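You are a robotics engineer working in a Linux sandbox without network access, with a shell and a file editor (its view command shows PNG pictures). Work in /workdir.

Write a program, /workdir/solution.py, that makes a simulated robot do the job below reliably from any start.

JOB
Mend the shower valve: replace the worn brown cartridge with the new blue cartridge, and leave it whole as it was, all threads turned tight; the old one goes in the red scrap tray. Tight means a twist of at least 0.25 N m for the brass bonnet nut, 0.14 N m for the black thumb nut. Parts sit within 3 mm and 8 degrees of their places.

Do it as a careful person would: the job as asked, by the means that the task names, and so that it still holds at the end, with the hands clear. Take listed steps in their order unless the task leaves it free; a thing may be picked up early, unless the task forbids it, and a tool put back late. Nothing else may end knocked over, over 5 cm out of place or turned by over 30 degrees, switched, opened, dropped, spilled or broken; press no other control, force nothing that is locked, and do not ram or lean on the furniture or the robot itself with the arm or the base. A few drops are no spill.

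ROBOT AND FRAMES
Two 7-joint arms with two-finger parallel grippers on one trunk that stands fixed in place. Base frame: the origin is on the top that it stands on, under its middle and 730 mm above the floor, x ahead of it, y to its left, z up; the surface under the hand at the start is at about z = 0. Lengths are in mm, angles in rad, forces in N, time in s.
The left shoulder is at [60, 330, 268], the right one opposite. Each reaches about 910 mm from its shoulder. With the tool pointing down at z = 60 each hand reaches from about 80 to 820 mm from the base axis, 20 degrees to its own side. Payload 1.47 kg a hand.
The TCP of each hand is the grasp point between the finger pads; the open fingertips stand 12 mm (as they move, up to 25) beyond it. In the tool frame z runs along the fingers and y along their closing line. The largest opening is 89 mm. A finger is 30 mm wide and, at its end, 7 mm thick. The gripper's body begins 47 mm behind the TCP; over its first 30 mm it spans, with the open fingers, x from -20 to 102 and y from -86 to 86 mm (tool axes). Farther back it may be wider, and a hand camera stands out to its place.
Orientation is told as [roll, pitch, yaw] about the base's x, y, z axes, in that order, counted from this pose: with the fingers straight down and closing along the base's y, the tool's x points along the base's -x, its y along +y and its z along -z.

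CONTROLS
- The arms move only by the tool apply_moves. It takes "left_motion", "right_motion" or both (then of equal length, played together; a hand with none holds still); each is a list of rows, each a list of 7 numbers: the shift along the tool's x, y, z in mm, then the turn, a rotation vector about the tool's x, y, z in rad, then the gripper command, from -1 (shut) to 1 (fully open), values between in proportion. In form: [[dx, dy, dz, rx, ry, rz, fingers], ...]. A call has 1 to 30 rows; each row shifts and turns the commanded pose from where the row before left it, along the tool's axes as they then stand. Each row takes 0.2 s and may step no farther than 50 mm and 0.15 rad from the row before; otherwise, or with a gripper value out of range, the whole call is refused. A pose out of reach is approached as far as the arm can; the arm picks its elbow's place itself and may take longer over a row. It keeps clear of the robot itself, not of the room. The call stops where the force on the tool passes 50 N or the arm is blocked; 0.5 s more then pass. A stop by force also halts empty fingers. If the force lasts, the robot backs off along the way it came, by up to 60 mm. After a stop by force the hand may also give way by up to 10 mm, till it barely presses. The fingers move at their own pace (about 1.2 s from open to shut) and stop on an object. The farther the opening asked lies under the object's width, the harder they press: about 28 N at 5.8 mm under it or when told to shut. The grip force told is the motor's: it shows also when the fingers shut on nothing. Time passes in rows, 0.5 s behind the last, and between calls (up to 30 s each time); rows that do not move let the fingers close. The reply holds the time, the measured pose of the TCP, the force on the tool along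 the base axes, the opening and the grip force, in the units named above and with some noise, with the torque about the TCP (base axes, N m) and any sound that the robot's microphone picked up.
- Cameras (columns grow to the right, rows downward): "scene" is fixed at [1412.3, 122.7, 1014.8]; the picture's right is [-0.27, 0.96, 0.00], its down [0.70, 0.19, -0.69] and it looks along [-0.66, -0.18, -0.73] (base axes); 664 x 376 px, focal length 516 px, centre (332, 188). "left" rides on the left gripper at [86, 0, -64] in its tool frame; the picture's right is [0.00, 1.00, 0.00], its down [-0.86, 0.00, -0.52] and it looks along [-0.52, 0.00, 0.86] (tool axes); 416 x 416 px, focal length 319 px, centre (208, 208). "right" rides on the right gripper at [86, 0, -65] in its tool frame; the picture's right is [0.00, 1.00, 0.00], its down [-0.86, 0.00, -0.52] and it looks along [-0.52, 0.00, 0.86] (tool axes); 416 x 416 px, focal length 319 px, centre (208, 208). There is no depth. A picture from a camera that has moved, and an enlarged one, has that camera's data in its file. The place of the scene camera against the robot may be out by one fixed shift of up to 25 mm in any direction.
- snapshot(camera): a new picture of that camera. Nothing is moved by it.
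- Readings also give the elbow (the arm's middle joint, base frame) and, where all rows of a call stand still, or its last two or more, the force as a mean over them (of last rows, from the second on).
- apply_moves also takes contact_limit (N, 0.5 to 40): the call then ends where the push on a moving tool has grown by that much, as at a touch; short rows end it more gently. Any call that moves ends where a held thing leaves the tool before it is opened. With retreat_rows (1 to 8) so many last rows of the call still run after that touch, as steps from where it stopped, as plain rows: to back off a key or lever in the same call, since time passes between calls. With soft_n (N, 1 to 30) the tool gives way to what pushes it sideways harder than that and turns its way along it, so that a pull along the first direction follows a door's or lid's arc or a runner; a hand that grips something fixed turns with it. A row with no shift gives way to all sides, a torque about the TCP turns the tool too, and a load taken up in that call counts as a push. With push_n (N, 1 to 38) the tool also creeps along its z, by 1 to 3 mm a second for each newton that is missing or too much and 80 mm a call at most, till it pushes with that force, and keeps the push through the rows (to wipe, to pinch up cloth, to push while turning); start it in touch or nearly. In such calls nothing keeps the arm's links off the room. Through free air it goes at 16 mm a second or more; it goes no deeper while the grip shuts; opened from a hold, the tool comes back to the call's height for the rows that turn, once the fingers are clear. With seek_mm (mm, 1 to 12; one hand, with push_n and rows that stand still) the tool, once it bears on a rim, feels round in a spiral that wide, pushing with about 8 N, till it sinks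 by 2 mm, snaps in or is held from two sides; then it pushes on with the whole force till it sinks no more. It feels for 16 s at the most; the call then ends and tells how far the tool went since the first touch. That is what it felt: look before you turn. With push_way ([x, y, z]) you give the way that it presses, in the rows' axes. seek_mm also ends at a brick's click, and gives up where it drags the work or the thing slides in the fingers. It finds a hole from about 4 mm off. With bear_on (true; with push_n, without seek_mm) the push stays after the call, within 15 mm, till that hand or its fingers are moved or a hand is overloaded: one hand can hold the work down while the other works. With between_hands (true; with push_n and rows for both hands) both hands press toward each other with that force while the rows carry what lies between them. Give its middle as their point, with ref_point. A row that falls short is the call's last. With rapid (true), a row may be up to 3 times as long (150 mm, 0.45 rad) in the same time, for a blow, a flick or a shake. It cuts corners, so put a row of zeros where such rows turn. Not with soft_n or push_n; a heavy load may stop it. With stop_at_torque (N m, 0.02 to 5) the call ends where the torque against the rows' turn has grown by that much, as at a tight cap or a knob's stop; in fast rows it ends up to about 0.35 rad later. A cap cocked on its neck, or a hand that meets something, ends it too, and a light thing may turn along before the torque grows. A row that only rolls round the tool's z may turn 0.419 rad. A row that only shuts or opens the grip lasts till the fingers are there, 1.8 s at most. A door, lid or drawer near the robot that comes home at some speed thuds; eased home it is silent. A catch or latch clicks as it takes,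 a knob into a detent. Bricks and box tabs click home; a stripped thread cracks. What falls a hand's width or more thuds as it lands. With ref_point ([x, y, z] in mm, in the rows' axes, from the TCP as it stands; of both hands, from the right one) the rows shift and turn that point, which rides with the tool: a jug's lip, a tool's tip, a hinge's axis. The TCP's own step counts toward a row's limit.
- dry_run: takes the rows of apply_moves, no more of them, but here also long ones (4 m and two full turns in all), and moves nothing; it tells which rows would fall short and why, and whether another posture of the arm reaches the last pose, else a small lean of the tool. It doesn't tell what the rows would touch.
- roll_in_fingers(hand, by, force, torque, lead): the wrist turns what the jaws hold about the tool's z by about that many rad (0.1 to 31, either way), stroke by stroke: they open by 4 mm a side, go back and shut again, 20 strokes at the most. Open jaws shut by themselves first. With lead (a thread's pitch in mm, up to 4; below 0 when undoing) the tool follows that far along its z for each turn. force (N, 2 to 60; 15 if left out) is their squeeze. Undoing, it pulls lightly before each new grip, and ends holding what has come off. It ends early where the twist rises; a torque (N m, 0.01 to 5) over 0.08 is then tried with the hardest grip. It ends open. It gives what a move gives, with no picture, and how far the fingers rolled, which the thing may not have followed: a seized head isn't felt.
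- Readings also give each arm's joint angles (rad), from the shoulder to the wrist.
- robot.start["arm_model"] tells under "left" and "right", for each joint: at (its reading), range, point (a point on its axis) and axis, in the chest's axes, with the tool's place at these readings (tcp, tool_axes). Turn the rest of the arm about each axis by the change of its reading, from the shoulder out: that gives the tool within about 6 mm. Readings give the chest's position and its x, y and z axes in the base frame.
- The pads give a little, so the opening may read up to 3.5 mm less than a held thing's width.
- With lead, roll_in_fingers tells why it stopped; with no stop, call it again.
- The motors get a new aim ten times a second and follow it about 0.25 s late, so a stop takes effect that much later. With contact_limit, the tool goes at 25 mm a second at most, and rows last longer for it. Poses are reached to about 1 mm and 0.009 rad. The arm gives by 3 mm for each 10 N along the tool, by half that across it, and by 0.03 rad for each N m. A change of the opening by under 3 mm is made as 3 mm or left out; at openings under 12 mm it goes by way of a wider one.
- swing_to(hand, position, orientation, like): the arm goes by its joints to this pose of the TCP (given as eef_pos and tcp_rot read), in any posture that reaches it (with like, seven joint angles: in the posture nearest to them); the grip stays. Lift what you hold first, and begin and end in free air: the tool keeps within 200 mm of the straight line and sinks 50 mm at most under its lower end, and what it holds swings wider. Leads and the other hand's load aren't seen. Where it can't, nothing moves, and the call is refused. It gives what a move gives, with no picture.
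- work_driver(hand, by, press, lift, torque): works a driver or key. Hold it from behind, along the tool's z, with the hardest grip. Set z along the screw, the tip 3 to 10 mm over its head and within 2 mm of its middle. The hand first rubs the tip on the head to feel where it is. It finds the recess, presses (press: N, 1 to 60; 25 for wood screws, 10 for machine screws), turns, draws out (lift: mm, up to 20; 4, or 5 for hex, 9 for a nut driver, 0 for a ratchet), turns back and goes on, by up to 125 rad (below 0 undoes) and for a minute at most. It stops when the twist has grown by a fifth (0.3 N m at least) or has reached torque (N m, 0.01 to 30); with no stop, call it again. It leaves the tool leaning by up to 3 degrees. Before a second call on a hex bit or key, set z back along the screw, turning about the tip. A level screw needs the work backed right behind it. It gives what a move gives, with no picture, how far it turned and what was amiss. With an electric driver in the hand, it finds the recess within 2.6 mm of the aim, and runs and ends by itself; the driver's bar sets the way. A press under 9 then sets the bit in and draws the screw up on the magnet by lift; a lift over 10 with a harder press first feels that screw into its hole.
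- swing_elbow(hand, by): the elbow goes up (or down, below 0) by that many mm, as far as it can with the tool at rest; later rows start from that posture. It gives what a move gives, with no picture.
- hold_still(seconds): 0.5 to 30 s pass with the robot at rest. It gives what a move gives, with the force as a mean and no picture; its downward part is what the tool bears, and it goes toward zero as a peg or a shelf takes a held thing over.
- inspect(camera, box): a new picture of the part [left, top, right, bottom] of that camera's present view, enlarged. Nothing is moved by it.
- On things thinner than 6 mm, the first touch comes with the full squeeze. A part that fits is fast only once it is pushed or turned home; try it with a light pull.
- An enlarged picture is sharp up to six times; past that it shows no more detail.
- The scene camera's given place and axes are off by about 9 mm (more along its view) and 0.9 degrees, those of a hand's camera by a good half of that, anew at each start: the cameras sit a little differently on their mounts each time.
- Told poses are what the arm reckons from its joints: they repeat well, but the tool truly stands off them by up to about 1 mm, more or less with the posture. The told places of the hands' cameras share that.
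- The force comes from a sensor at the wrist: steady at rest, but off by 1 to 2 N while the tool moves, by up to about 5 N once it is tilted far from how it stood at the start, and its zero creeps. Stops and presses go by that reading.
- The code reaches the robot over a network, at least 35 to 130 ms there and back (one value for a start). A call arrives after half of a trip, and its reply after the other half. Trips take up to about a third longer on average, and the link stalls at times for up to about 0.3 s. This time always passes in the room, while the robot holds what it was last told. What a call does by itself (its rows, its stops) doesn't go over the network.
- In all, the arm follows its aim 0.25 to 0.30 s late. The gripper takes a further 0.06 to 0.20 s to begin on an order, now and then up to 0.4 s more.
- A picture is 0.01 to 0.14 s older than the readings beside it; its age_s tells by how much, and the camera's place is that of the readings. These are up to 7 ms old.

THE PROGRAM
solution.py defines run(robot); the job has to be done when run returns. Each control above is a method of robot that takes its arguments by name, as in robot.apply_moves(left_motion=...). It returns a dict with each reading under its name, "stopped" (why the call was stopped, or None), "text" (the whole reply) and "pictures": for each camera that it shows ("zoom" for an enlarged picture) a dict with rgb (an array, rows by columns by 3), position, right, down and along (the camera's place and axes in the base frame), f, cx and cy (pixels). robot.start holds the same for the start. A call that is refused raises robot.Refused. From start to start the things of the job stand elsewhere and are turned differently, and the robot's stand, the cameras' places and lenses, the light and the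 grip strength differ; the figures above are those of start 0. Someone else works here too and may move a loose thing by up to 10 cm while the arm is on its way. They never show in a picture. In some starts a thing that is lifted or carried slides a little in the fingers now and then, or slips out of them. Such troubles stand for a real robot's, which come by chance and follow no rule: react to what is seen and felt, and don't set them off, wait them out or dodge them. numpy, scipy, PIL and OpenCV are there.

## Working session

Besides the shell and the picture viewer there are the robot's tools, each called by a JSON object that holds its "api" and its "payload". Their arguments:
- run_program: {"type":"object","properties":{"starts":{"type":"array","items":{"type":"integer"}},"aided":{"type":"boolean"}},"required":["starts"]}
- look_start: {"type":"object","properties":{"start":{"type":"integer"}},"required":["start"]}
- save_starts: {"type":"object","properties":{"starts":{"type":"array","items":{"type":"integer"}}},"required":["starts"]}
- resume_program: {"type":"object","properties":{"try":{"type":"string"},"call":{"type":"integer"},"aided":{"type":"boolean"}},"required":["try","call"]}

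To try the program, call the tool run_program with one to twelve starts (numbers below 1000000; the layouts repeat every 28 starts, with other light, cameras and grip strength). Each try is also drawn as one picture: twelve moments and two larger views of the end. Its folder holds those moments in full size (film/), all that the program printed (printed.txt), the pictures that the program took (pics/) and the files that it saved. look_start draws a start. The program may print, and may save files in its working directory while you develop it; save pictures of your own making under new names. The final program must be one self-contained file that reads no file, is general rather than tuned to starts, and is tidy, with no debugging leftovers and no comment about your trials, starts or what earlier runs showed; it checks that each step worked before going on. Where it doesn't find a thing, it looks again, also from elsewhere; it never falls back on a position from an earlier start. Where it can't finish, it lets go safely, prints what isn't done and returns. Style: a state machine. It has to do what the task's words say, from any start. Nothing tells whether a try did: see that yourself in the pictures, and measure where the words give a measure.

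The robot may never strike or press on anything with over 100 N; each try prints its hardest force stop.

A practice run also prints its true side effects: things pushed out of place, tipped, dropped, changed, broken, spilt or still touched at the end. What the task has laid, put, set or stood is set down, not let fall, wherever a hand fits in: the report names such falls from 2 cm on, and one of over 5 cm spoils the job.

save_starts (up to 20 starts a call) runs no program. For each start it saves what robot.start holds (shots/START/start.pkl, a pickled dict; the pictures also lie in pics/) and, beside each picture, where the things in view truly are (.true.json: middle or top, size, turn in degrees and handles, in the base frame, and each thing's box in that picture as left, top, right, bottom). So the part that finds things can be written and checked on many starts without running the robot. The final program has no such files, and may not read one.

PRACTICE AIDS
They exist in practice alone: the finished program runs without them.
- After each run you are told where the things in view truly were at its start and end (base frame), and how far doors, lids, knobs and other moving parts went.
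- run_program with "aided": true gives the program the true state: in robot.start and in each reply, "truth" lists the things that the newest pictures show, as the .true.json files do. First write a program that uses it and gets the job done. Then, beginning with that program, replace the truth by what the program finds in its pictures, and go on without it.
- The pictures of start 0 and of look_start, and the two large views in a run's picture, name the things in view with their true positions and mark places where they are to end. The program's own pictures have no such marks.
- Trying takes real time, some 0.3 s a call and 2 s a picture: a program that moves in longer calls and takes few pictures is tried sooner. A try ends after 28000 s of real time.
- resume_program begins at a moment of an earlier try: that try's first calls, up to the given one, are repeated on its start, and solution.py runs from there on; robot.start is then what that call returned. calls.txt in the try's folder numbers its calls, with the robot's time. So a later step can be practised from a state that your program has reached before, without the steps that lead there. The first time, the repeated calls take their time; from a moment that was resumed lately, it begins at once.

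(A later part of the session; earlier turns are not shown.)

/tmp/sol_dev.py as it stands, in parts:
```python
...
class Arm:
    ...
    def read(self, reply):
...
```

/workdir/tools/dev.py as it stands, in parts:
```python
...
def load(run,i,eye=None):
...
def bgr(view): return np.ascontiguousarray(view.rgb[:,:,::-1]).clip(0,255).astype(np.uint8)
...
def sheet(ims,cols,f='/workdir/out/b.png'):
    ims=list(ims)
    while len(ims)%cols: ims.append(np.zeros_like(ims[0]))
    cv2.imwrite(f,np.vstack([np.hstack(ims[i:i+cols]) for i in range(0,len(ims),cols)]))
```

```bash
cd /workdir && cat tools/hook.py; cat tools/lg.sh; ls runs | tail -30; ls tools
```

```text
# ======== DEV HOOK
import pickle as _pk, time as _tm, functools as _ft, traceback as _tb
np.set_printoptions(precision=2, suppress=True, linewidth=220)
DEV = dict(stop_after=None, drops={}, quiet=False)
_STARTS = {(354, -169, 347): 0, (356, -163, 325): 1, (458, -203, 300): 2, (550, -330, 316): 3, (550, -330, 310): 4, (339, -197, 378): 5, (328, -627, 334): 6, (458, -243, 303): 7, (401, -230, 294): 8, (330, -210, 360): 9, (353, -169, 341): 10, (395, -241, 311): 11, (348, -179, 351): 12, (434, -330, 357): 13, (377, -269, 340): 14, (349, -177, 345): 15, (434, -330, 292): 16, (355, -166, 348): 17, (356, -166, 383): 18, (434, -329, 327): 19, (337, -198, 342): 20, (434, -330, 311): 21, (399, -236, 305): 22, (360, -154, 325): 23, (350, -177, 340): 24, (395, -243, 343): 25, (418, -199, 299): 26, (336, -201, 375): 27}
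class _R:
    def __init__(s, r):
        s.r = r; s.start = r.start; s.Refused = r.Refused; s.n = 0; s.t = 0; s.truth = r.start.get('truth'); s.lean = []
        s.no = _STARTS.get(tuple(round(x) for x in r.start['right_eef_pos'])); s.plan = dict(DEV['drops'].get(s.no, {})); print('start', s.no, s.plan)
    def __getattr__(s, k):
        f = getattr(s.r, k)
        def g(**a):
            job = _G.get('job'); cut = False
            if k == 'apply_moves' and job and job.steps and job.fitter.load and job.fitter.arm.held_width and 'right_motion' in a:
                key = 12 - len(job.steps)
                if key in s.plan:
                    rows = a['right_motion']
                    if s.plan[key] < len(rows):
                        n = s.plan.pop(key); gg = 2 * (job.fitter.arm.gap + 12) / 89 - 1
                        a['right_motion'] = rows[:n] + [r[:6] + [min(gg, 1)] for r in rows[n:n + 2]]; cut = True
                    else: s.plan[key] -= len(rows)
            rep = f(**a); s.n += 1
            if cut:
                rep = dict(f(right_motion=[[0] * 6 + [-1]])); s.n += 1; rep['stopped'] = 'left'; rep['text'] += '\nINJECTED: the held thing left the tool'
            if 'truth' in rep and k in ('snapshot', 'inspect'): s.truth = rep['truth']
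            if 't' in rep: s.t = rep['t']
            if k == 'dry_run':
                if 'short' in rep['text']: print('      dry:', rep['text'][:230])
            elif 'right_eef_pos' in rep:
                ex = [x[:120] for x in rep['text'].split('\n') if not x.startswith(('left_', 'right_', 'chest', 't:')) and 'joints allow' not in x and not x.startswith(('hardest press', 'stops so far'))]
                ex = [x.replace('the force on the tool changed by as much as was asked', 'TOUCH').split('; the commanded')[0].replace('stopped in row ', 'r').replace(' (right hand)', '').replace('stopped: the twist at the wrist rose to the torque asked for', 'TIGHT') for x in ex]
                rows = a.get('right_motion', [])
                F = rep['right_wrist_force']
                if len(rows) == 1 and abs(abs(rows[0][2]) - 2.5) < .3 and not ex:
                    s.lean.append(f"{rep['right_eef_pos'][2]:.1f}:{F[2]:.0f}")
                else:
                    s.flush()
                    print(f"    #{s.n} t{s.t:.0f} {k[:5]}{len(rows)}{'c' if 'contact_limit' in a else ''}", rep['right_eef_pos'], rep['right_tcp_rot'], 'F', F, 'gap', rep['right_finger_gap'], 'J', *[f'{x:.1f}' for x in rep['right_joint angles']], 'E', _elb(rep), *ex)
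            return rep
        return g
    def flush(s):
        if s.lean: print('      lean', ' '.join(s.lean)); s.lean = []
_G = {}
def _elb(rep):
    e = vec(*rep['right_elbow']) - (60, -330, 268); R = Rotation.from_euler('xyz', rep['right_tcp_rot']).as_matrix() @ DOWN
    w = vec(*rep['right_eef_pos']) - 247 * R[:, 2] - (60, -330, 268); n = unit(np.cross(Z, w))
    return f'{e @ n:.0f}/{e[2]:.0f}'
def _fmt(x):
    if isinstance(x, Pose): return f'P{x.p} tilt{np.degrees(x.tilt):.1f}@{np.degrees(bearing(x.axis)):.0f} yaw{np.degrees(bearing(x.R[:,0])):.1f}'
    if isinstance(x, Thing): return x.name
    if isinstance(x, Hold): return f'Hold({x.tool.p} lean{np.degrees(attitude(x.tool)[0])} side{np.degrees(attitude(x.tool)[1]):.0f} w{x.width} o{x.opening} c{x.cost:.2f})'
    if isinstance(x, (tuple, list)): return '(' + ' '.join(map(_fmt, x[:4])) + ')'
    if isinstance(x, float): return f'{x:.2f}'
    if isinstance(x, View): return f'v{getattr(x, "idx", "?")}'
    if callable(x) and hasattr(x, '__name__'): return x.__name__
    if isinstance(x, Shape): return 'S'
    return str(x)
def _trace(cls, names, pre=False):
    for n in names:
        def mk(f, n):
            @_ft.wraps(f)
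            def g(self, *a, **k):
                _G['r'].flush()
                if pre:
                    print(f'== {n} [{self.part.name if self.steps else ""}] call {_G["r"].n} t{_G["r"].t:.0f} wall{_tm.time()-_G["t0"]:.0f}')
                    if _G['r'].t > DEV.get('tmax', 2100): raise SystemExit
                    if DEV['stop_after'] and DEV['stop_after'](self, n): raise SystemExit
                t = _tm.process_time(); r = f(self, *a, **k); _G['r'].flush()
                if not pre: print(f'  {n}', *map(_fmt, [x for x in a if not isinstance(x, list)]), '->', _fmt(r), f'cpu{_tm.process_time()-t:.1f}')
                return r
            return g
        setattr(cls, n, mk(getattr(cls, n), n))
_trace(Job, [n for n in ('survey take_off pick_up turn_upright put_aside park scrap check_tray fit_on check_seat back_off postpone give_up finish').split() if hasattr(Job, n)], True)
_trace(Fitter, 'tray_is_under_hand tray_is_filled stroke_and_pull spot_valve fit_tray examine confirm first_hold plan_turn place_for place_in_tray aim_at_guide'.split())
_bf = best_fit
def best_fit(shape, starts, views, ways, reach, enough=0.75):
    r = _bf(shape, starts, views, ways, reach, enough); print('    fit', _fmt(views), _fmt(r)); return r
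_fm = fit_mount
def fit_mount(shape, pose, views, eye, reach):
    r = _fm(shape, pose, views, eye, reach); print('    mount', _fmt(r), eye.mount.p, f'{agreement(shape, r, views):.2f}'); return r
_mg = Fitter.measure_grip
def _mg2(self):
    r = _mg(self); g = self.load[1]; print('  grip', g.p, 'tilt', np.degrees(g.axis[:2]), 'spin', round(np.degrees(bearing(g.R[:, 0])), 1), r); return r
Fitter.measure_grip = _mg2
_sh = Paintwork.share
def _sh2(self, pose):
    r = _sh(self, pose)
    if self.shape is TRAY: print(f'    tray share {r:.2f}')
    return r
Paintwork.share = _sh2
def _torque(job):
    f = job.fitter; arm = f.arm
    for part in job.bench.nuts:
        hold = f.first_hold(part, f.holds_along(part)); f.grasp(part, hold); f.load = None; out = []
        for k in range(22):
            rep = job.robot.r.apply_moves(right_motion=[[0, 0, 0, 0, 0, -0.02, -1]]); out.append(rep['right_moment'][2])
        print('BREAKAWAY', out); arm.read(rep); arm.aim = arm.pose; arm.set_fingers(40); arm.play(line(arm.aim, arm.aim.shifted(60 * Z)))
_vw = Scout.view
def _vw2(self, point=None, half=None, past_load=True):
    v = _vw(self, point, half, past_load); v.idx = _G['i'] = _G.get('i', -1) + 1
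    cv2.imwrite(f'v{v.idx:03d}.png', v.rgb[:, :, ::-1].astype(np.uint8))
    P = lambda p: None if p is None else (p.p, p.R)
    b = self.bench; things = [b.board, b.valve, b.leaflet, b.tray, *b.parts]
    _pk.dump(dict(f=v.f, cx=v.centre[0] + .5, cy=v.centre[1] + .5, tool=P(v.tool), gap=v.gap, mount=P(self.eye.mount), wood=self.eye.wood, front=self.front,
                  load=self.load and (b.parts.index(self.load[0]), P(self.load[1])), past=past_load, poses=[P(t.pose) for t in things], seated=[p.seated for p in b.parts],
                  truth=_G['r'].truth), open(f'v{v.idx:03d}.pkl', 'wb'))
    if _G['r'].truth and not DEV['quiet']:
        print(f'    v{v.idx} T', '; '.join(f"{t['name'].split()[-2][:5]}{t['name'].split()[-1][:3]} {t.get('centre', t.get('top'))} {t.get('tilt', '')}" for t in _G['r'].truth if ' ' in t['name'] and 'board' not in t['name']).replace('.0', ''))
    return v
Scout.view = _vw2
_pl = Guesser.places
def _pl2(self, centre, reach):
    t = _tm.process_time(); r = _pl(self, centre, reach); print('  places', *[np.round(p) for p in r[:5]], len(r), f'cpu{_tm.process_time()-t:.1f}'); return r
Guesser.places = _pl2
_rif = Arm.roll_in_fingers
def _rif2(self, **how):
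    if not DEV.get('fast') or how['by'] > 0: return _rif(self, **how)
    left = -how['by']; done = 0; self.held_width = None; wide = self.gap + (8 if self.opening == 0 else 0)
    def turn(a, dz):
        n = int(np.ceil(abs(a) / 0.4)); return [Pose(self.aim.p + Z * dz * k / n, rot(Z * a * k / n) @ self.aim.R) for k in range(1, n + 1)]
    while left > 0.3:
        a = min(5.4, left); self.set_fingers(wide); self.play(turn(self.joints[6] - 2.7 + 1e-3, 0)); self.set_fingers(0); self.relax()
        self.play(turn(a, -how['lead'] * a / 2 / np.pi)); self.relax(); left -= a; done += a
    self.set_fingers(wide); return done
Arm.roll_in_fingers = _rif2
def _gym(job, name):
    r = _G['r']; f = job.fitter; plan = DEV['gym'].get(r.no)
    if not plan or not f.load or job.part is not _G['gympart']: return
    if 'rng' not in _G: _G['rng'] = np.random.default_rng(DEV.get('seed', 0) * 100 + r.no); _G['left'] = plan[1]
    else: print(f'GYM recovered t{r.t:.0f} setbacks {job.setbacks} turns {job.turns}')
    if _G['left'] == 0: raise SystemExit
    _G['left'] -= 1; rng = _G['rng']; job.setbacks = job.turns = 0; f.failed.clear(); part, grip = f.load; valve = job.bench.valve.pose
    for _ in range(200):
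        kind = rng.choice(list(plan[2]) if len(plan) > 2 else ['e', 'b', 'c', 'l'])
        top = (158 if job.bench.old.seated or job.bench.new.seated else 140) + 3
        lean = 0
        if kind == 'c': foot = valve((part.seat[0] + rng.normal() * 10, rng.normal() * 10, top))
        elif kind == 'e': foot = valve((-rng.uniform(60, 130), rng.uniform(-30, 60), top))
        elif kind == 'b': foot = valve((-rng.uniform(130, 260), rng.uniform(-60, 70), rng.uniform(60, 170)))
        else: foot = valve((-rng.uniform(150, 280), rng.uniform(-90, 40), rng.uniform(50, 90))); lean = rng.uniform(0.7, 1.05)
        R = hand_axes(rng.uniform(-3.1, 3.1) if lean else f.front, lean); tool = Pose(foot - R @ grip.p, R)
        if f.arm.reaches(tool) and norm(flat(tool((0, 0, -247)) - f.arm.shoulder)) > 300 and job.bench.room(tool, 70, f.load) > 2 and job.bench.headroom(tool, 70) > 5 and f.arm.could_follow(f.route(tool)): break
    f.travel(tool); print(f'GYM drop {part.name} kind {kind} at', np.round(foot), f'lean {lean:.2f} t{r.t:.0f}')
    f.arm.set_fingers(f.arm.gap + 14); f.arm.play([f.arm.aim] * 3)
    raise Dropped('gym')
for _n in ('park', 'scrap', 'fit_on'):
    def _mk(f, n):
        @_ft.wraps(f)
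        def g(self):
            if 'gym' in DEV: _gym(self, n)
            return f(self)
        return g
    setattr(Job, _n, _mk(getattr(Job, _n), _n))
def run(robot):
    _G.clear(); _G['r'] = r = _R(robot); _G['t0'] = _tm.time()
    try:
        _G['job'] = job = Job(r)
        if 'setup' in DEV: DEV['setup'](job)
        if 'gym' in DEV and r.no in DEV['gym']:
            k = DEV['gym'][r.no][0]; _G['gympart'] = job.steps[k][0]
            if k == 6: job.steps = [(job.bench.new, job.park)]
        job.run()
        if 'after' in DEV and not job.steps: DEV['after'](job)
    except SystemExit: pass
    except Exception: print(_tb.format_exc())
    r.flush(); print('\n' * DEV.get('pad', 0) + (' ' * 100 + '\n') * 22); print('END calls', r.n, 't', r.t, 'wall', round(_tm.time() - _G['t0']), 'cpu', round(_tm.process_time()))
#!/bin/bash
# lg.sh run from to
sed -e 's/the force on the tool changed by as much.*/TOUCH/' -e 's/stopped in row//' -e 's/(right hand)://' -e 's/ hardest press of base, trunk or arm so far:/ HP/' -e 's/stops so far:/ST/' -e 's/ j7 [-0-9.]*//' -e 's/ cpu0\..//' -e 's/tilt0.0@0 //' -e 's/  */ /g' /workdir/runs/$1/printed.txt | sed -n "/$2/,/${3:-END}/p" | cut -c1-${W:-220}
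025_start7
025_start9
026_start6
027_start0
027_start1
027_start11
027_start12
027_start13
027_start16
027_start2
027_start22
027_start3
027_start4
027_start6
027_start7
028_start2
028_start6
028_start7
029_start28
029_start29
029_start30
029_start34
029_start35
029_start36
029_start37
029_start38
029_start39
029_start40
029_start41
029_start42
build.sh
dev.py
ed.py
hook.py
lg.sh
lib.py
mk.sh
mont.py
mont0.py
rec.sh
t1.py
t2.py
t3.py
t4.py
t5.py
t6.py
t7.py
```

```bash
cd /workdir && cp -r src src_bak_029 && W=220 tools/lg.sh 029_start35 "fit_on" "give_up" 2>/dev/null | head -5; grep -n "cover plate" runs/029_start35/printed.txt | head -40; wc -l runs/029_start35/printed.txt
```

```text
== fit_on [new cartridge] call 200 t746 wall1622
 #201 t750 apply13 [486.9, -73.5, 278.1] [0.003, -0.005, 2.355] F [-0.3, 0.4, -0.2] gap 9.6 J 0.7 0.1 -0.1 1.8 0.0 1.3 1.3 E 3/288
 fit (v22) (P[486.19 -73.08 200.78] tilt0.4@115 yaw-8.5 0.85)
 fit (v22) (P[486.04 -72.91 200.3 ] tilt0.5@144 yaw-8.5 0.88)
 grip [-0.64 -0.04 77.8 ] tilt [-0.8 0.25] spin -36.6 True
116:== take_off [cover plate] call 107 t533 wall1106
119:  first_hold cover plate -> Hold([ 522.9  -107.21  148.  ] lean[0. 0. 0.] side-45 w40 o55 c0.34) cpu0.0
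129:== park [cover plate] call 122 t550 wall1136
130:== put_aside [cover plate] call 122 t550 wall1136
131:  place_for cover plate P[ 0.    0.02 29.8 ] tilt179.7@-22 yaw-89.9 40 -> P[ 379.69 -384.36   41.8 ] tilt179.7@7 yaw-15.1 cpu0.1
271:== pick_up [cover plate] call 269 t918 wall2043
275:  confirm cover plate -> True cpu0.1
276:  first_hold cover plate -> Hold([ 378.46 -384.34   42.  ] lean[ 0. -0.  0.] side-45 w40 o55 c0.27) cpu0.0
283:== fit_on [cover plate] call 279 t930 wall2067
290:  aim_at_guide cover plate -> P[ 522.93 -107.12  118.  ] tilt0.0@0 yaw44.3 cpu0.0
300:== check_seat [cover plate] call 305 t958 wall2156
313:check_seat, cover plate: the valve is not to be made out
314:== back_off [cover plate] call 317 t1032 wall2432
317:== take_off [cover plate] call 319 t1066 wall2471
332:take_off, cover plate: the valve is not to be made out
333:== back_off [cover plate] call 333 t1141 wall2742
336:== take_off [cover plate] call 335 t1174 wall2784
352:take_off, cover plate: the valve is not to be made out
353:== back_off [cover plate] call 350 t1250 wall3054
356:== take_off [cover plate] call 352 t1284 wall3084
369:take_off, cover plate: the valve is not to be made out
370:== back_off [cover plate] call 364 t1357 wall3302
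373:== take_off [cover plate] call 366 t1391 wall3327
387:take_off, cover plate: the valve is not to be made out
388:== back_off [cover plate] call 379 t1465 wall3555
391:== take_off [cover plate] call 381 t1499 wall3584
405:take_off, cover plate: the valve is not to be made out
406:== back_off [cover plate] call 394 t1573 wall3818
409:== take_off [cover plate] call 396 t1606 wall3855
426:take_off, cover plate: the valve is not to be made out
427:== back_off [cover plate] call 412 t1683 wall4105
430:== take_off [cover plate] call 414 t1717 wall4136
443:take_off, cover plate: the valve is not to be made out
444:== back_off [cover plate] call 426 t1791 wall4361
447:== take_off [cover plate] call 428 t1824 wall4384
461:take_off, cover plate: the valve is not to be made out
462:== back_off [cover plate] call 441 t1898 wall4602
465:== take_off [cover plate] call 443 t1932 wall4628
478:take_off, cover plate: the valve is not to be made out
479:== give_up [cover plate] call 455 t2005 wall4848
509 runs/029_start35/printed.txt
```

```bash
cd /workdir && sed -n 271,316p runs/029_start35/printed.txt | cut -c1-230; for s in 28 29 30 37 39 40; do echo "--- $s"; sed -n '/== fit_on \[cover plate\]/,/== check_seat/p' runs/029_start$s/printed.txt | cut -c1-170; done
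```

```text
== pick_up [cover plate] call 269 t918 wall2043
    #270 t921 apply8 [419.9, -422.9, 194.8] [-0.004, 0.0, 2.353] F [0.1, 0.7, 0.7] gap 73.6 J 0.0 -0.3 -0.3 2.4 -0.1 1.0 0.6 E -25/295
    #271 t922 apply1 [420.7, -425.3, 193.3] [-0.004, 0.0, 2.353] F [0.0, 0.3, 0.6] gap 73.6 J 0.0 -0.3 -0.3 2.4 -0.1 1.0 0.6 E -25/295
    fit (v31) (P[ 378.46 -384.34   12.  ] tilt0.0@7 yaw74.9 0.89)
  confirm cover plate -> True cpu0.1
  first_hold cover plate -> Hold([ 378.46 -384.34   42.  ] lean[ 0. -0.  0.] side-45 w40 o55 c0.27) cpu0.0
    #274 t924 apply1 [419.7, -425.3, 193.2] [0.002, 0.007, 2.353] F [-0.3, 0.5, 0.5] gap 54.4 J 0.0 -0.3 -0.3 2.4 -0.1 1.0 0.6 E -24/295
    #275 t926 apply5 [377.9, -385.6, 61.6] [0.005, 0.001, 2.351] F [-0.3, 0.5, 0.4] gap 54.4 J 0.1 -0.2 -0.2 2.8 -0.1 0.5 0.7 E -11/297
    #276 t926 apply1 [378.5, -384.7, 62.6] [0.004, 0.003, 2.351] F [-0.2, 0.3, 0.2] gap 54.4 J 0.1 -0.2 -0.2 2.8 -0.1 0.5 0.7 E -11/297
    #277 t928 apply5c [378.3, -384.3, 42.5] [0.005, 0.001, 2.351] F [-0.2, 0.5, 0.5] gap 54.4 J 0.1 -0.1 -0.2 2.8 -0.1 0.5 0.7 E -6/296
    #278 t929 apply1 [378.4, -384.4, 42.5] [0.0, -0.004, 2.36] F [-0.1, 0.8, 0.9] gap 38.4 J 0.1 -0.1 -0.2 2.8 -0.0 0.5 0.6 E -6/296
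    #279 t930 apply3c [378.2, -384.3, 54.1] [0.0, -0.004, 2.36] F [-0.2, 0.3, -1.4] gap 38.4 J 0.1 -0.1 -0.2 2.8 -0.1 0.5 0.7 E -9/297
== fit_on [cover plate] call 279 t930 wall2067
    #280 t935 apply19 [487.4, -72.8, 277.3] [-0.007, 0.005, 2.349] F [-0.3, 0.4, -1.6] gap 38.4 J 0.4 0.1 0.2 1.8 -0.0 1.2 1.3 E -3/289
    fit (v32) (P[487.37 -72.47 247.14] tilt0.7@169 yaw74.0 0.78)
    fit (v32) (P[487.23 -72.56 247.03] tilt0.6@162 yaw74.1 0.79)
  grip [-0.44  0.16 30.26] tilt [-0.28 -0.11] spin -119.5 True
    #282 t936 apply1 [487.3, -73.2, 277.2] [-0.007, 0.005, 2.349] F [-0.3, 0.4, -1.6] gap 38.4 J 0.4 0.1 0.2 1.8 -0.0 1.2 1.3 E -3/289
    fit (v33) (P[ 522.93 -107.12    0.  ] tilt0.0@0 yaw44.3 0.55)
  aim_at_guide cover plate -> P[ 522.93 -107.12  118.  ] tilt0.0@0 yaw44.3 cpu0.0
    #284 t938 apply6 [524.2, -108.2, 191.3] [-0.004, -0.003, 1.824] F [-0.5, 0.0, -1.2] gap 38.4 J 0.3 0.2 0.1 1.9 -0.0 1.0 1.8 E -5/279
    #285 t939 apply1 [524.1, -108.1, 191.7] [-0.005, -0.003, 1.824] F [-0.3, 0.0, -1.2] gap 38.4 J 0.3 0.2 0.1 1.9 -0.0 1.0 1.8 E -5/279
    #286 t942 apply12c [524.5, -108.7, 162.3] [-0.004, -0.002, 1.827] F [0.3, -1.3, -1.6] gap 38.4 J 0.3 0.2 0.1 2.0 -0.0 1.0 1.8 E -6/275 r10: TOUCH
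      lean 162.1:1 161.9:7 159.6:5 159.6:8 159.3:12 159.3:16 159.1:18 157.7:20 157.5:24 157.2:25 157.0:29 156.6:32 155.9:35 155.6:38
    #301 t954 apply1 [523.6, -110.0, 155.9] [-0.063, -0.016, 1.836] F [-0.7, -2.9, -0.7] gap 37.9 J 0.3 0.2 0.1 2.1 -0.0 0.8 1.8 E -5/279
    #302 t955 apply1 [523.6, -110.0, 155.9] [-0.063, -0.016, 1.836] F [-0.6, -2.9, -0.7] gap 37.9 J 0.3 0.2 0.1 2.1 -0.0 0.8 1.8 E -5/279
    #303 t956 apply1 [523.4, -110.2, 156.4] [-0.061, -0.016, 1.838] F [1.5, -1.0, -2.4] gap 37.9 J 0.3 0.2 0.1 2.1 -0.0 0.8 1.8 E -5/279
    #304 t957 apply1 [523.5, -110.2, 156.5] [-0.061, -0.016, 1.829] F [-0.2, 0.3, 0.3] gap 52.4 J 0.3 0.2 0.1 2.1 -0.0 0.8 1.8 E -5/279
    #305 t958 apply2 [522.1, -110.6, 176.8] [-0.061, -0.016, 1.829] F [-0.1, 0.2, -0.1] gap 52.4 J 0.3 0.1 0.1 2.0 -0.0 0.9 1.8 E -3/282
== check_seat [cover plate] call 305 t958 wall2156
    #306 t960 apply7 [545.0, -129.2, 247.5] [0.003, 0.004, 2.361] F [-0.2, 0.4, 0.7] gap 52.4 J 0.3 0.2 0.1 1.8 -0.0 1.2 1.2 E -5/280
    fit (v34) (P[ 524.06 -106.97    0.  ] tilt0.0@0 yaw45.0 0.31)
    #308 t962 apply3 [603.3, -184.7, 339.4] [0.002, 0.001, 2.36] F [-0.1, 0.5, 0.6] gap 52.4 J 0.2 0.3 0.1 1.3 -0.0 1.5 1.1 E -4/263
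    fit (v35) (P[ 522.47 -106.17    0.  ] tilt0.0@0 yaw45.1 0.41)
    #310 t994 apply8 [552.8, -96.9, 248.1] [0.005, 0.002, -2.875] F [-0.1, 0.2, 0.5] gap 52.4 J 0.2 0.2 0.2 1.7 -0.1 1.2 0.2 E -13/272
    fit (v36) (P[ 523.11 -107.62    0.  ] tilt0.0@0 yaw45.1 0.27)
    #312 t997 apply8 [602.7, -183.7, 339.0] [0.0, 0.005, 2.354] F [-0.3, 0.1, 0.2] gap 52.4 J 0.2 0.3 0.1 1.3 -0.0 1.5 1.1 E -3/264
    fit (v37) (P[ 522.71 -106.37    0.  ] tilt0.0@0 yaw45.7 0.40)
    #314 t1029 apply8 [513.5, -137.5, 247.8] [-0.002, 0.005, 1.313] F [0.1, 0.2, 0.8] gap 52.4 J 0.4 0.1 0.1 1.9 -0.0 1.2 2.2 E -1/289
    fit (v38) (P[ 522.57 -107.32    0.  ] tilt0.0@0 yaw45.2 0.33)
    #316 t1032 apply8 [602.8, -184.7, 338.5] [0.0, -0.003, 2.36] F [0.0, 0.6, 0.3] gap 52.4 J 0.2 0.3 0.1 1.3 -0.0 1.5 1.1 E -4/263
    fit (v39) (P[ 522.51 -106.7     0.  ] tilt0.0@0 yaw45.5 0.42)
check_seat, cover plate: the valve is not to be made out
== back_off [cover plate] call 317 t1032 wall2432
    #318 t1063 apply1 [602.7, -184.7, 339.0] [-0.002, -0.002, 2.356] F [-0.2, 0.1, 0.5] gap 60.4 J 0.2 0.3 0.1 1.3 -0.0 1.5 1.1 E -4/263
    #319 t1066 apply10c [603.3, -184.7, 379.2] [0.0, -0.002, 2.356] F [-0.1, -0.1, 0.4] gap 60.4 J 0.2 0.4 0.1 1.2 -0.0 1.6 1.1 E -4/257
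--- 28
== fit_on [cover plate] call 280 t920 wall2076
    #281 t922 apply19 [379.8, -383.3, 114.0] [-0.002, 0.009, 2.344] F [0.4, 0.0, 0.3] gap 6.0 J 0.0 -0.3 -0.2 2.7 -0.1 0.7 0.7 E -19/294 r4: the held thing left the tool
fit_on, cover plate: it slipped out of the fingers
== back_off [cover plate] call 281 t922 wall2078
    #282 t923 apply1 [379.9, -383.4, 113.8] [0.0, 0.009, 2.344] F [0.4, 0.1, 0.1] gap 14.0 J 0.0 -0.3 -0.2 2.7 -0.1 0.7 0.7 E -19/294
    #283 t925 apply10c [379.3, -383.2, 154.4] [-0.002, 0.009, 2.342] F [0.2, -0.1, 0.2] gap 14.0 J 0.0 -0.4 -0.2 2.7 -0.1 0.9 0.7 E -23/289
== pick_up [cover plate] call 283 t925 wall2084
    #284 t930 apply22 [415.0, -389.3, 339.5] [0.004, 0.002, -0.952] F [0.1, -0.2, 0.2] gap 14.0 J 0.7 -0.5 -0.6 2.1 -0.3 1.5 -2.1 E -101/275
    #286 t933 apply12 [415.4, -388.8, 339.9] [0.0, 0.0, -2.522] F [0.2, -0.2, 0.2] gap 14.0 J 0.3 -0.4 -0.4 2.1 -0.2 1.4 -0.6 E -56/286
    #288 t936 apply12 [415.2, -389.4, 340.1] [0.0, 0.001, 2.187] F [0.5, -0.2, 0.2] gap 14.0 J 0.0 -0.4 -0.1 2.1 -0.1 1.4 0.8 E -20/290
    #290 t940 apply12 [415.0, -389.0, 339.2] [-0.002, 0.0, 0.616] F [0.5, 0.0, 0.4] gap 14.0 J -0.2 -0.4 0.1 2.1 0.0 1.4 2.3 E 7/290
  places [ 380. -383.   20.] [  59. -314.    8.] [ 407. -230.   54.] [ 519. -453.   94.] [ 157. -342.   73.] 24 cpu16.9
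    #292 t959 apply4 [349.9, -429.3, 185.6] [-0.004, 0.0, 1.052] F [0.5, 0.1, 0.2] gap 14.0 J -0.2 -0.5 -0.1 2.7 -0.1 1.0 1.8 E -21/279
    #294 t962 apply14 [434.2, -397.1, 185.2] [-0.002, -0.002, 2.974] F [0.2, -0.6, 0.3] gap 14.0 J 0.2 -0.3 -0.4 2.4 -0.1 1.0 0.1 E -28/296
    #295 t963 apply1 [433.1, -395.9, 184.3] [0.002, -0.002, 2.976] F [0.2, -0.3, 0.3] gap 14.0 J 0.2 -0.3 -0.4 2.4 -0.1 1.0 0.1 E -28/296
    #297 t966 apply14 [372.9, -328.5, 184.7] [0.003, -0.005, -1.388] F [0.5, -0.2, 0.3] gap 14.0 J 0.5 -0.6 -0.5 2.6 -0.3 1.0 -1.5 E -83/271
  examine cover plate [ 379.62 -383.48   20.4 ] 58.73 -> P[ 380.74 -383.08   11.99] tilt0.0@-83 yaw-108.3 cpu3.6
  first_hold cover plate -> Hold([ 380.74 -383.08   41.99] lean[ 0. -0.  0.] side-48 w40 o55 c0.28) cpu0.0
    #300 t972 apply1 [373.1, -328.7, 184.6] [0.003, -0.005, -1.383] F [0.5, -0.1, 0.4] gap 54.4 J 0.5 -0.6 -0.5 2.6 -0.3 1.0 -1.5 E -83/272
    #301 t978 apply21 [380.1, -382.2, 60.0] [0.002, 0.002, 2.3] F [0.4, -0.1, 0.5] gap 54.4 J 0.1 -0.1 -0.2 2.8 -0.1 0.5 0.7 E -11/297
    #302 t978 apply1 [380.9, -383.5, 62.1] [0.002, 0.002, 2.299] F [0.3, 0.0, 0.1] gap 54.4 J 0.1 -0.1 -0.2 2.8 -0.1 0.5 0.7 E -11/297
    #303 t980 apply5c [380.5, -383.5, 42.6] [0.002, 0.0, 2.299] F [0.3, 0.0, 0.2] gap 54.4 J 0.1 -0.1 -0.2 2.8 -0.0 0.5 0.7 E -6/296
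    #304 t982 apply1 [380.6, -383.5, 42.6] [0.0, 0.002, 2.3] F [0.2, -0.4, 0.8] gap 38.4 J 0.1 -0.1 -0.2 2.8 -0.0 0.5 0.7 E -6/296
    #305 t983 apply3c [380.6, -383.2, 55.1] [0.002, 0.002, 2.3] F [0.5, 0.0, -1.7] gap 38.4 J 0.1 -0.1 -0.2 2.8 -0.1 0.5 0.7 E -9/297
== fit_on [cover plate] call 305 t983 wall2205
    #306 t987 apply18 [483.6, -75.8, 267.7] [0.002, 0.0, 2.36] F [0.4, -0.2, -1.5] gap 38.4 J 0.3 0.1 0.2 1.9 -0.0 1.2 1.3 E -4/289
    fit (v39) (P[483.16 -75.45 236.96] tilt0.1@83 yaw-104.9 0.78)
    fit (v39) (P[483.08 -75.52 236.92] tilt0.2@62 yaw-104.9 0.78)
  grip [-0.57  0.1  30.78] tilt [-0.05 -0.06] spin 60.1 True
    #308 t988 apply1 [483.6, -76.1, 267.9] [0.002, 0.0, 2.36] F [0.3, -0.1, -1.6] gap 38.4 J 0.3 0.1 0.2 1.9 -0.0 1.2 1.3 E -4/289
    fit (v40) (P[ 523.43 -106.62    0.  ] tilt0.0@0 yaw44.8 0.59)
  aim_at_guide cover plate -> P[ 523.43 -106.62  118.  ] tilt0.0@0 yaw44.8 cpu0.0
    #310 t990 apply6 [523.1, -107.2, 192.3] [-0.002, -0.004, 1.831] F [0.2, -0.3, -1.3] gap 38.4 J 0.3 0.2 0.1 1.9 -0.0 1.0 1.8 E -6/279
    #311 t991 apply1 [522.9, -107.2, 192.4] [0.0, -0.004, 1.831] F [0.3, -0.2, -1.5] gap 38.4 J 0.3 0.2 0.1 1.9 -0.0 1.0 1.8 E -6/279
    #312 t994 apply12c [523.8, -107.2, 150.0] [0.0, -0.004, 1.832] F [0.4, -0.2, -1.5] gap 38.4 J 0.3 0.2 0.1 2.0 -0.0 0.9 1.8 E -8/273 r12: TOUCH
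      lean 149.9:3 149.8:6 149.7:11 149.7:14
    #317 t998 apply1 [523.4, -107.0, 148.2] [-0.009, -0.005, 1.838] F [-3.5, -2.4, 16.1] gap 38.4 J 0.3 0.2 0.1 2.0 -0.0 0.9 1.8 E -7/274 heard: snap
      lean 147.7:18 145.7:19 145.7:21 145.6:26 145.5:29 145.5:32 145.4:36
    #325 t1005 apply1 [523.2, -106.7, 145.5] [-0.014, -0.003, 1.841] F [0.0, -0.1, 0.6] gap 38.4 J 0.3 0.2 0.1 2.0 -0.0 0.9 1.8 E -8/273
    #326 t1006 apply1 [523.1, -106.7, 145.4] [-0.023, -0.002, 1.841] F [0.3, -0.1, 0.5] gap 52.8 J 0.3 0.2 0.1 2.0 -0.0 0.9 1.8 E -7/274
    #327 t1007 apply2 [522.8, -107.0, 165.2] [-0.017, -0.004, 1.841] F [0.2, -0.2, 0.3] gap 52.8 J 0.3 0.2 0.1 2.0 -0.0 0.9 1.8 E -7/277
== check_seat [cover plate] call 327 t1007 wall2281
--- 29
== fit_on [cover plate] call 278 t933 wall2088
    #279 t938 apply19 [487.9, -65.8, 272.1] [0.002, 0.002, 2.358] F [-0.5, 1.0, -1.1] gap 38.4 J 0.4 0.1 0.1 1.8 -0.0 1.2 1.3 E -4/287
    fit (v32) (P[487.82 -65.81 241.66] tilt0.4@119 yaw74.9 0.80)
    fit (v32) (P[487.84 -65.79 241.69] tilt0.4@122 yaw74.9 0.80)
  grip [-0.11 -0.03 30.41] tilt [-0.3   0.02] spin -119.8 True
    #281 t939 apply1 [487.9, -65.7, 272.2] [0.002, 0.002, 2.358] F [-0.4, 0.9, -0.8] gap 38.4 J 0.4 0.1 0.1 1.8 -0.0 1.2 1.3 E -4/287
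    fit (v33) (P[ 522.81 -105.62    0.  ] tilt0.0@0 yaw44.7 0.58)
  aim_at_guide cover plate -> P[ 522.81 -105.62  118.  ] tilt0.0@0 yaw44.7 cpu0.0
    #283 t942 apply6 [522.8, -106.2, 191.5] [0.0, -0.005, 1.829] F [-0.4, 1.2, -0.9] gap 38.4 J 0.4 0.2 0.1 1.9 -0.0 1.0 1.8 E -3/279
    #284 t942 apply1 [522.5, -106.0, 191.5] [0.0, -0.005, 1.829] F [-0.4, 1.0, -0.9] gap 38.4 J 0.4 0.2 0.1 1.9 -0.0 1.0 1.8 E -3/279
    #285 t946 apply12c [522.6, -105.8, 149.7] [0.0, -0.005, 1.829] F [-0.4, 1.0, -0.4] gap 38.4 J 0.4 0.2 0.1 2.0 -0.0 0.9 1.8 E -4/273 r12: TOUCH
      lean 149.8:4 149.8:7 149.7:12 149.6:15 149.1:18 146.9:19 146.6:20 146.5:24 146.1:28
    #295 t954 apply1 [522.7, -105.6, 145.2] [-0.012, -0.007, 1.84] F [-3.2, -0.1, 30.2] gap 38.4 J 0.4 0.2 0.1 2.0 -0.0 0.9 1.8 E -5/273 heard: snap
      lean 145.2:34 145.2:37
    #298 t956 apply1 [522.7, -105.5, 145.2] [-0.01, 0.0, 1.84] F [0.0, 1.5, 1.2] gap 38.4 J 0.4 0.2 0.1 2.0 -0.0 0.9 1.8 E -4/273
    #299 t957 apply1 [522.6, -105.5, 145.2] [-0.02, 0.002, 1.841] F [-0.5, 0.8, 1.1] gap 54.1 J 0.4 0.2 0.1 2.0 -0.0 0.9 1.8 E -5/274
    #300 t958 apply2 [522.9, -105.0, 166.1] [-0.016, 0.0, 1.84] F [-0.5, 1.1, 1.2] gap 54.1 J 0.4 0.2 0.1 2.0 -0.0 0.9 1.8 E -3/277
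== check_seat [cover plate] call 300 t958 wall2172
--- 30
== fit_on [cover plate] call 273 t906 wall2052
    #274 t910 apply19 [490.2, -74.9, 277.0] [0.002, -0.002, 2.365] F [1.1, -2.0, -2.3] gap 38.5 J 0.3 0.1 0.2 1.8 -0.0 1.3 1.3 E -5/288
    fit (v32) (P[489.96 -74.75 247.4 ] tilt0.2@92 yaw75.4 0.81)
    fit (v32) (P[489.93 -74.88 247.44] tilt0.2@112 yaw75.4 0.81)
  grip [-0.15  0.12 29.56] tilt [-0.26  0.05] spin -119.9 True
    #276 t911 apply1 [490.3, -75.2, 277.4] [0.002, -0.002, 2.356] F [1.0, -1.9, -2.4] gap 38.5 J 0.3 0.1 0.2 1.8 -0.0 1.3 1.3 E -5/288
    fit (v33) (P[ 523.07 -105.76    0.  ] tilt0.0@0 yaw44.7 0.60)
  aim_at_guide cover plate -> P[ 523.07 -105.76  118.  ] tilt0.0@0 yaw44.7 cpu0.0
    #278 t914 apply6 [523.5, -106.3, 191.1] [0.0, -0.005, 1.833] F [1.0, -1.7, -1.7] gap 38.5 J 0.3 0.2 0.2 1.9 -0.0 1.0 1.8 E -7/279
    #279 t914 apply1 [523.2, -106.3, 191.2] [0.0, -0.005, 1.833] F [1.2, -1.6, -1.6] gap 38.5 J 0.3 0.2 0.2 1.9 -0.0 1.0 1.8 E -7/279
    #280 t918 apply12c [523.1, -105.7, 148.7] [0.002, -0.005, 1.833] F [1.3, -1.7, -1.7] gap 38.5 J 0.3 0.2 0.2 2.0 -0.0 0.9 1.8 E -9/273 r12: TOUCH
      lean 148.6:3 148.5:6 148.5:11 148.4:14 148.3:18 147.4:18 147.0:22 146.8:26 146.3:28
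    #290 t926 apply1 [523.2, -105.6, 145.4] [-0.01, -0.005, 1.843] F [-2.0, -3.5, 31.2] gap 38.5 J 0.3 0.2 0.2 2.0 -0.0 0.9 1.8 E -10/273 heard: snap
      lean 145.4:34 145.4:38
    #293 t928 apply1 [523.2, -105.6, 145.4] [-0.009, -0.003, 1.843] F [1.1, -1.3, 0.6] gap 38.5 J 0.3 0.2 0.2 2.0 -0.0 0.9 1.8 E -10/273
    #294 t929 apply1 [523.2, -105.6, 145.4] [-0.009, -0.003, 1.843] F [1.4, -1.6, -0.1] gap 53.6 J 0.3 0.2 0.2 2.0 -0.0 0.9 1.8 E -10/273
    #295 t930 apply2 [523.2, -105.8, 165.2] [-0.01, -0.003, 1.843] F [1.4, -1.7, -0.2] gap 53.6 J 0.3 0.2 0.2 2.0 -0.0 0.9 1.8 E -8/276
== check_seat [cover plate] call 295 t930 wall2132
--- 37
== fit_on [cover plate] call 284 t952 wall2210
    #285 t956 apply19 [552.7, -76.9, 276.1] [-0.002, 0.0, 2.363] F [1.6, -0.4, -2.1] gap 38.5 J 0.6 0.3 -0.1 1.6 0.0 1.3 1.2 E 7/269
    #286 t957 apply1 [556.2, -77.5, 276.1] [-0.003, 0.0, 2.353] F [1.7, -0.1, -1.9] gap 38.5 J 0.6 0.3 -0.1 1.6 0.0 1.3 1.2 E 7/268
    fit (v33) (P[555.94 -77.11 246.22] tilt0.3@175 yaw74.9 0.76)
    fit (v33) (P[555.92 -77.2  246.27] tilt0.3@169 yaw74.9 0.76)
  grip [-0.41  0.08 29.83] tilt [-0.22 -0.03] spin -120.1 True
    #288 t958 apply1 [556.0, -77.4, 276.1] [-0.003, 0.0, 2.354] F [1.7, 0.1, -2.0] gap 38.5 J 0.6 0.3 -0.1 1.6 0.0 1.3 1.2 E 7/268
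    fit (v34) (P[ 592.96 -106.36    0.  ] tilt0.0@0 yaw44.6 0.64)
  aim_at_guide cover plate -> P[ 592.96 -106.36  118.  ] tilt0.0@0 yaw44.6 cpu0.0
    #290 t960 apply6 [593.8, -107.5, 191.7] [-0.005, -0.007, 1.824] F [1.7, -0.1, -1.7] gap 38.5 J 0.6 0.4 -0.2 1.6 0.1 1.1 1.7 E 16/251
    #291 t961 apply1 [593.8, -107.4, 192.0] [-0.007, -0.007, 1.826] F [1.7, 0.0, -1.7] gap 38.5 J 0.6 0.4 -0.2 1.6 0.1 1.1 1.7 E 16/251
    #292 t964 apply12c [593.6, -107.2, 149.1] [-0.005, -0.007, 1.826] F [1.5, -0.1, -1.6] gap 38.5 J 0.6 0.4 -0.2 1.7 0.1 1.0 1.6 E 17/244 r12: TOUCH
      lean 148.9:3 148.9:6 148.8:10 148.7:12 148.5:15 147.7:18 147.0:19 146.7:22
    #301 t971 apply1 [593.4, -107.0, 145.9] [-0.014, -0.007, 1.827] F [-1.3, -1.5, 25.0] gap 38.5 J 0.6 0.4 -0.2 1.7 0.1 1.0 1.6 E 17/244 heard: snap
      lean 145.9:29 145.8:31 145.8:34 145.8:38
    #306 t975 apply1 [593.5, -106.9, 145.8] [-0.01, -0.003, 1.827] F [2.7, 0.4, 0.5] gap 38.5 J 0.6 0.4 -0.2 1.7 0.1 1.0 1.6 E 18/244
    #307 t977 apply1 [593.4, -106.9, 145.6] [-0.01, -0.004, 1.819] F [1.7, -0.2, 0.5] gap 52.8 J 0.6 0.4 -0.2 1.7 0.1 1.0 1.7 E 18/244
    #308 t978 apply2 [593.8, -106.6, 165.6] [-0.012, -0.004, 1.819] F [1.8, -0.2, -0.1] gap 52.8 J 0.6 0.4 -0.2 1.7 0.1 1.0 1.7 E 17/247
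== check_seat [cover plate] call 308 t978 wall2297
--- 39
== fit_on [cover plate] call 275 t920 wall2075
    #276 t924 apply19 [480.5, -71.5, 268.2] [0.004, -0.002, 2.355] F [0.1, -0.4, -1.7] gap 38.4 J 0.3 0.1 0.2 1.9 -0.0 1.2 1.4 E -3/289
    fit (v32) (P[479.58 -70.73 236.98] tilt0.1@12 yaw74.7 0.78)
    fit (v32) (P[479.65 -70.62 237.03] tilt0.4@37 yaw74.7 0.79)
  grip [-1.16 -0.14 31.17] tilt [-0.07 -0.14] spin -119.8 True
    #278 t925 apply1 [480.4, -71.9, 268.3] [0.002, 0.0, 2.355] F [0.1, -0.5, -1.6] gap 38.4 J 0.3 0.1 0.2 1.9 -0.0 1.2 1.3 E -4/290
    fit (v33) (P[ 523.15 -106.49    0.  ] tilt0.0@0 yaw44.4 0.54)
  aim_at_guide cover plate -> P[ 523.15 -106.49  118.  ] tilt0.0@0 yaw44.4 cpu0.0
    #280 t928 apply6 [523.4, -107.3, 193.0] [-0.002, -0.002, 1.827] F [0.2, -0.3, -1.3] gap 38.4 J 0.3 0.2 0.2 1.9 -0.0 1.0 1.8 E -7/279
    #281 t928 apply1 [523.3, -107.3, 193.0] [-0.002, -0.002, 1.827] F [0.1, -0.4, -1.4] gap 38.4 J 0.3 0.2 0.2 1.9 -0.0 1.0 1.8 E -7/279
    #282 t932 apply12c [523.8, -106.8, 150.1] [0.0, -0.002, 1.827] F [0.0, -0.5, 0.4] gap 38.4 J 0.3 0.2 0.2 2.0 -0.0 0.9 1.8 E -9/273 r12: TOUCH
      lean 150.1:4 150.0:7 149.9:12 149.8:14
    #287 t936 apply1 [523.3, -107.2, 148.7] [-0.007, -0.003, 1.833] F [-4.1, -2.3, 17.3] gap 38.4 J 0.3 0.2 0.2 2.0 -0.0 0.9 1.8 E -9/273 heard: snap
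      lean 147.5:18 146.0:19 145.7:22 145.6:25 145.5:30 145.5:33 145.2:37
    #295 t942 apply1 [523.4, -107.1, 145.3] [-0.014, -0.004, 1.838] F [2.8, 0.1, 0.0] gap 38.4 J 0.3 0.2 0.2 2.0 -0.0 0.9 1.8 E -9/273
    #296 t943 apply1 [523.4, -107.1, 145.3] [-0.012, -0.002, 1.838] F [1.3, 0.4, -1.5] gap 38.4 J 0.3 0.2 0.2 2.0 -0.0 0.9 1.8 E -9/273
    #297 t944 apply1 [523.5, -107.0, 145.5] [-0.021, 0.002, 1.838] F [-0.2, -0.2, 0.6] gap 52.8 J 0.3 0.2 0.2 2.0 -0.1 0.9 1.8 E -9/274
    #298 t945 apply2 [523.0, -107.1, 165.9] [-0.021, 0.002, 1.838] F [0.1, -0.3, 0.4] gap 52.8 J 0.3 0.2 0.2 2.0 -0.0 0.9 1.8 E -8/277
== check_seat [cover plate] call 298 t945 wall2156
--- 40
== fit_on [cover plate] call 282 t928 wall2135
    #283 t932 apply19 [490.0, -75.9, 274.6] [0.002, 0.0, 2.358] F [-1.3, 0.1, -1.5] gap 38.2 J 0.4 0.1 0.1 1.8 -0.0 1.3 1.3 E -3/288
    fit (v32) (P[489.12 -75.11 243.51] tilt0.1@61 yaw74.8 0.76)
    fit (v32) (P[489.08 -75.16 243.49] tilt0.1@53 yaw74.8 0.76)
  grip [-1.17  0.06 31.11] tilt [-0.02 -0.03] spin -119.7 True
    #285 t933 apply1 [489.9, -76.3, 274.6] [0.002, -0.002, 2.36] F [-1.2, 0.1, -1.4] gap 38.2 J 0.4 0.1 0.1 1.8 -0.0 1.3 1.3 E -3/288
    #286 t934 apply1 [489.9, -76.3, 274.6] [0.002, -0.002, 2.36] F [-1.2, 0.0, -1.4] gap 38.2 J 0.4 0.1 0.1 1.8 -0.0 1.3 1.3 E -3/288
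    fit (v33) (P[ 523.55 -106.82    0.  ] tilt0.0@0 yaw45.2 0.53)
  aim_at_guide cover plate -> P[ 523.55 -106.82  118.  ] tilt0.0@0 yaw45.2 cpu0.0
    #288 t936 apply6 [524.5, -108.5, 192.8] [-0.004, -0.004, 1.834] F [-0.8, 0.6, -1.6] gap 38.2 J 0.4 0.2 0.1 1.9 -0.0 1.0 1.8 E -4/279
    #289 t937 apply1 [524.2, -108.3, 192.9] [-0.002, -0.004, 1.834] F [-0.9, 0.8, -1.6] gap 38.2 J 0.4 0.2 0.1 1.9 -0.0 1.0 1.8 E -4/279
    #290 t940 apply12c [523.9, -107.8, 150.9] [-0.002, -0.004, 1.841] F [-1.0, 0.3, -2.7] gap 38.2 J 0.4 0.2 0.1 2.0 -0.0 0.9 1.8 E -4/273 r12: TOUCH
      lean 150.4:0 150.3:4 150.2:8 150.1:12 150.1:15 149.4:19 148.7:19
    #298 t947 apply1 [523.7, -107.8, 146.5] [-0.014, -0.007, 1.845] F [-2.9, 0.3, 20.0] gap 38.2 J 0.4 0.2 0.1 2.0 -0.0 0.9 1.8 E -5/274 heard: snap
      lean 146.5:24 146.4:27 146.4:32 146.3:34 146.3:36
    #304 t952 apply1 [523.8, -107.7, 146.3] [-0.014, -0.002, 1.845] F [0.0, 1.7, -1.8] gap 38.2 J 0.4 0.2 0.1 2.0 -0.0 0.9 1.8 E -4/274
    #305 t953 apply1 [524.6, -108.4, 147.7] [-0.021, -0.007, 1.843] F [-1.1, 1.1, 0.6] gap 52.6 J 0.4 0.2 0.1 2.0 -0.0 0.9 1.8 E -4/274
    #306 t954 apply2 [524.1, -108.0, 167.7] [-0.021, -0.007, 1.844] F [-0.8, 0.4, 0.3] gap 52.6 J 0.4 0.2 0.1 2.0 -0.0 0.9 1.8 E -4/278
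== check_seat [cover plate] call 306 t954 wall2222
```

```bash
cd /workdir && for s in 28 29 30 34 36 37 39 40 41 42; do echo -n "$s: "; awk '/^== check_seat/{f=1;n=0;next} /^==/{f=0} f&&/fit \(/{printf "%s ", $NF}' runs/029_start$s/printed.txt | tr -d ')'; echo; done; grep -n "== \|examine\|plan_turn\|^turn_up\|^pick_up" runs/029_start38/printed.txt | sed -n '14,50p' | cut -c1-200
```

```text
28: 0.53 0.62 0.53 0.64 0.66 0.83 0.63 0.74 0.60 0.76 0.56 0.79 
29: 0.57 0.70 0.54 0.67 0.71 0.87 0.66 0.74 0.62 0.73 0.59 0.79 
30: 0.55 0.69 0.54 0.70 0.66 0.84 0.66 0.72 0.62 0.84 0.59 0.82 
34: 0.56 0.65 0.47 0.59 0.69 0.84 0.68 0.77 0.71 0.80 0.68 0.72 
36: 0.57 0.68 0.55 0.69 0.76 0.88 0.77 0.83 0.78 0.81 0.72 0.76 
37: 0.57 0.60 0.54 0.69 0.69 0.86 0.67 0.76 0.61 0.72 0.57 0.73 
39: 0.48 0.55 0.43 0.56 0.53 0.65 0.55 0.77 0.57 0.76 0.52 0.71 
40: 0.53 0.61 0.54 0.68 0.67 0.87 0.65 0.72 0.62 0.83 0.57 0.68 
41: 0.57 0.72 0.55 0.71 0.67 0.85 0.63 0.72 0.63 0.86 0.59 0.79 
42: 0.51 0.52 0.50 0.63 0.57 0.73 0.54 0.66 0.56 0.75 0.54 0.58 
138:== put_aside [cover plate] call 130 t564 wall1214
144:== take_off [brass bonnet nut] call 134 t574 wall1237
169:== back_off [brass bonnet nut] call 156 t682 wall1545
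172:== pick_up [brass bonnet nut] call 158 t686 wall1551
181:  examine brass bonnet nut [ 593.84 -106.65  105.  ] 24.09 -> P[ 593.5  -106.56   92.7 ] tilt0.0@82 yaw43.6 cpu2.1
190:== park [brass bonnet nut] call 182 t728 wall1624
191:== put_aside [brass bonnet nut] call 182 t728 wall1624
200:== take_off [worn cartridge] call 187 t738 wall1647
213:== scrap [worn cartridge] call 214 t768 wall1717
227:== check_tray [worn cartridge] call 223 t781 wall1742
232:== pick_up [new cartridge] call 225 t784 wall1748
236:  examine new cartridge [622.39 160.97  33.64] 39.56 -> P[652.44 130.25  11.45] tilt62.9@134 yaw55.2 cpu3.9
238:== turn_upright [new cartridge] call 231 t792 wall1767
239:  plan_turn new cartridge -> None cpu0.8
240:turn_upright, new cartridge: the hand cannot get at it
241:== back_off [new cartridge] call 231 t792 wall1768
244:== pick_up [new cartridge] call 233 t801 wall1778
250:  examine new cartridge [622.8  160.42  33.08] 39.56 -> P[652.02 130.41  11.9 ] tilt63.1@134 yaw54.1 cpu3.6
252:== turn_upright [new cartridge] call 241 t809 wall1792
253:  plan_turn new cartridge -> None cpu0.8
254:turn_upright, new cartridge: the hand cannot get at it
255:== back_off [new cartridge] call 241 t809 wall1793
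258:== pick_up [new cartridge] call 243 t817 wall1803
262:  examine new cartridge [622.38 160.68  33.38] 39.56 -> P[652.3  130.17  11.91] tilt63.3@134 yaw44.9 cpu3.3
264:== turn_upright [new cartridge] call 249 t825 wall1816
265:  plan_turn new cartridge -> None cpu0.8
266:turn_upright, new cartridge: the hand cannot get at it
267:== back_off [new cartridge] call 249 t825 wall1817
270:== pick_up [new cartridge] call 251 t833 wall1826
276:  examine new cartridge [622.63 160.49  33.29] 39.56 -> P[651.92 130.46  11.78] tilt63.0@134 yaw49.3 cpu3.6
278:== turn_upright [new cartridge] call 259 t843 wall1841
279:  plan_turn new cartridge -> None cpu0.8
280:turn_upright, new cartridge: the hand cannot get at it
281:== back_off [new cartridge] call 259 t843 wall1842
284:== pick_up [new cartridge] call 261 t852 wall1851
288:  examine new cartridge [622.3  160.69  33.35] 39.56 -> P[652.18 130.1   11.27] tilt63.1@134 yaw47.8 cpu3.6
290:== turn_upright [new cartridge] call 267 t860 wall1866
```

```bash
cd /workdir && cat > /tmp/a.py <<'E'
exec(open('/workdir/tools/dev.py').read())
ims=[]
for i in (5,6,7):
    v=load('029_start29',i); ims.append(cv2.resize(bgr(v),(600,600),interpolation=cv2.INTER_CUBIC))
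sheet(ims,3)
E
python /tmp/a.py
```

```text
(no output)
```

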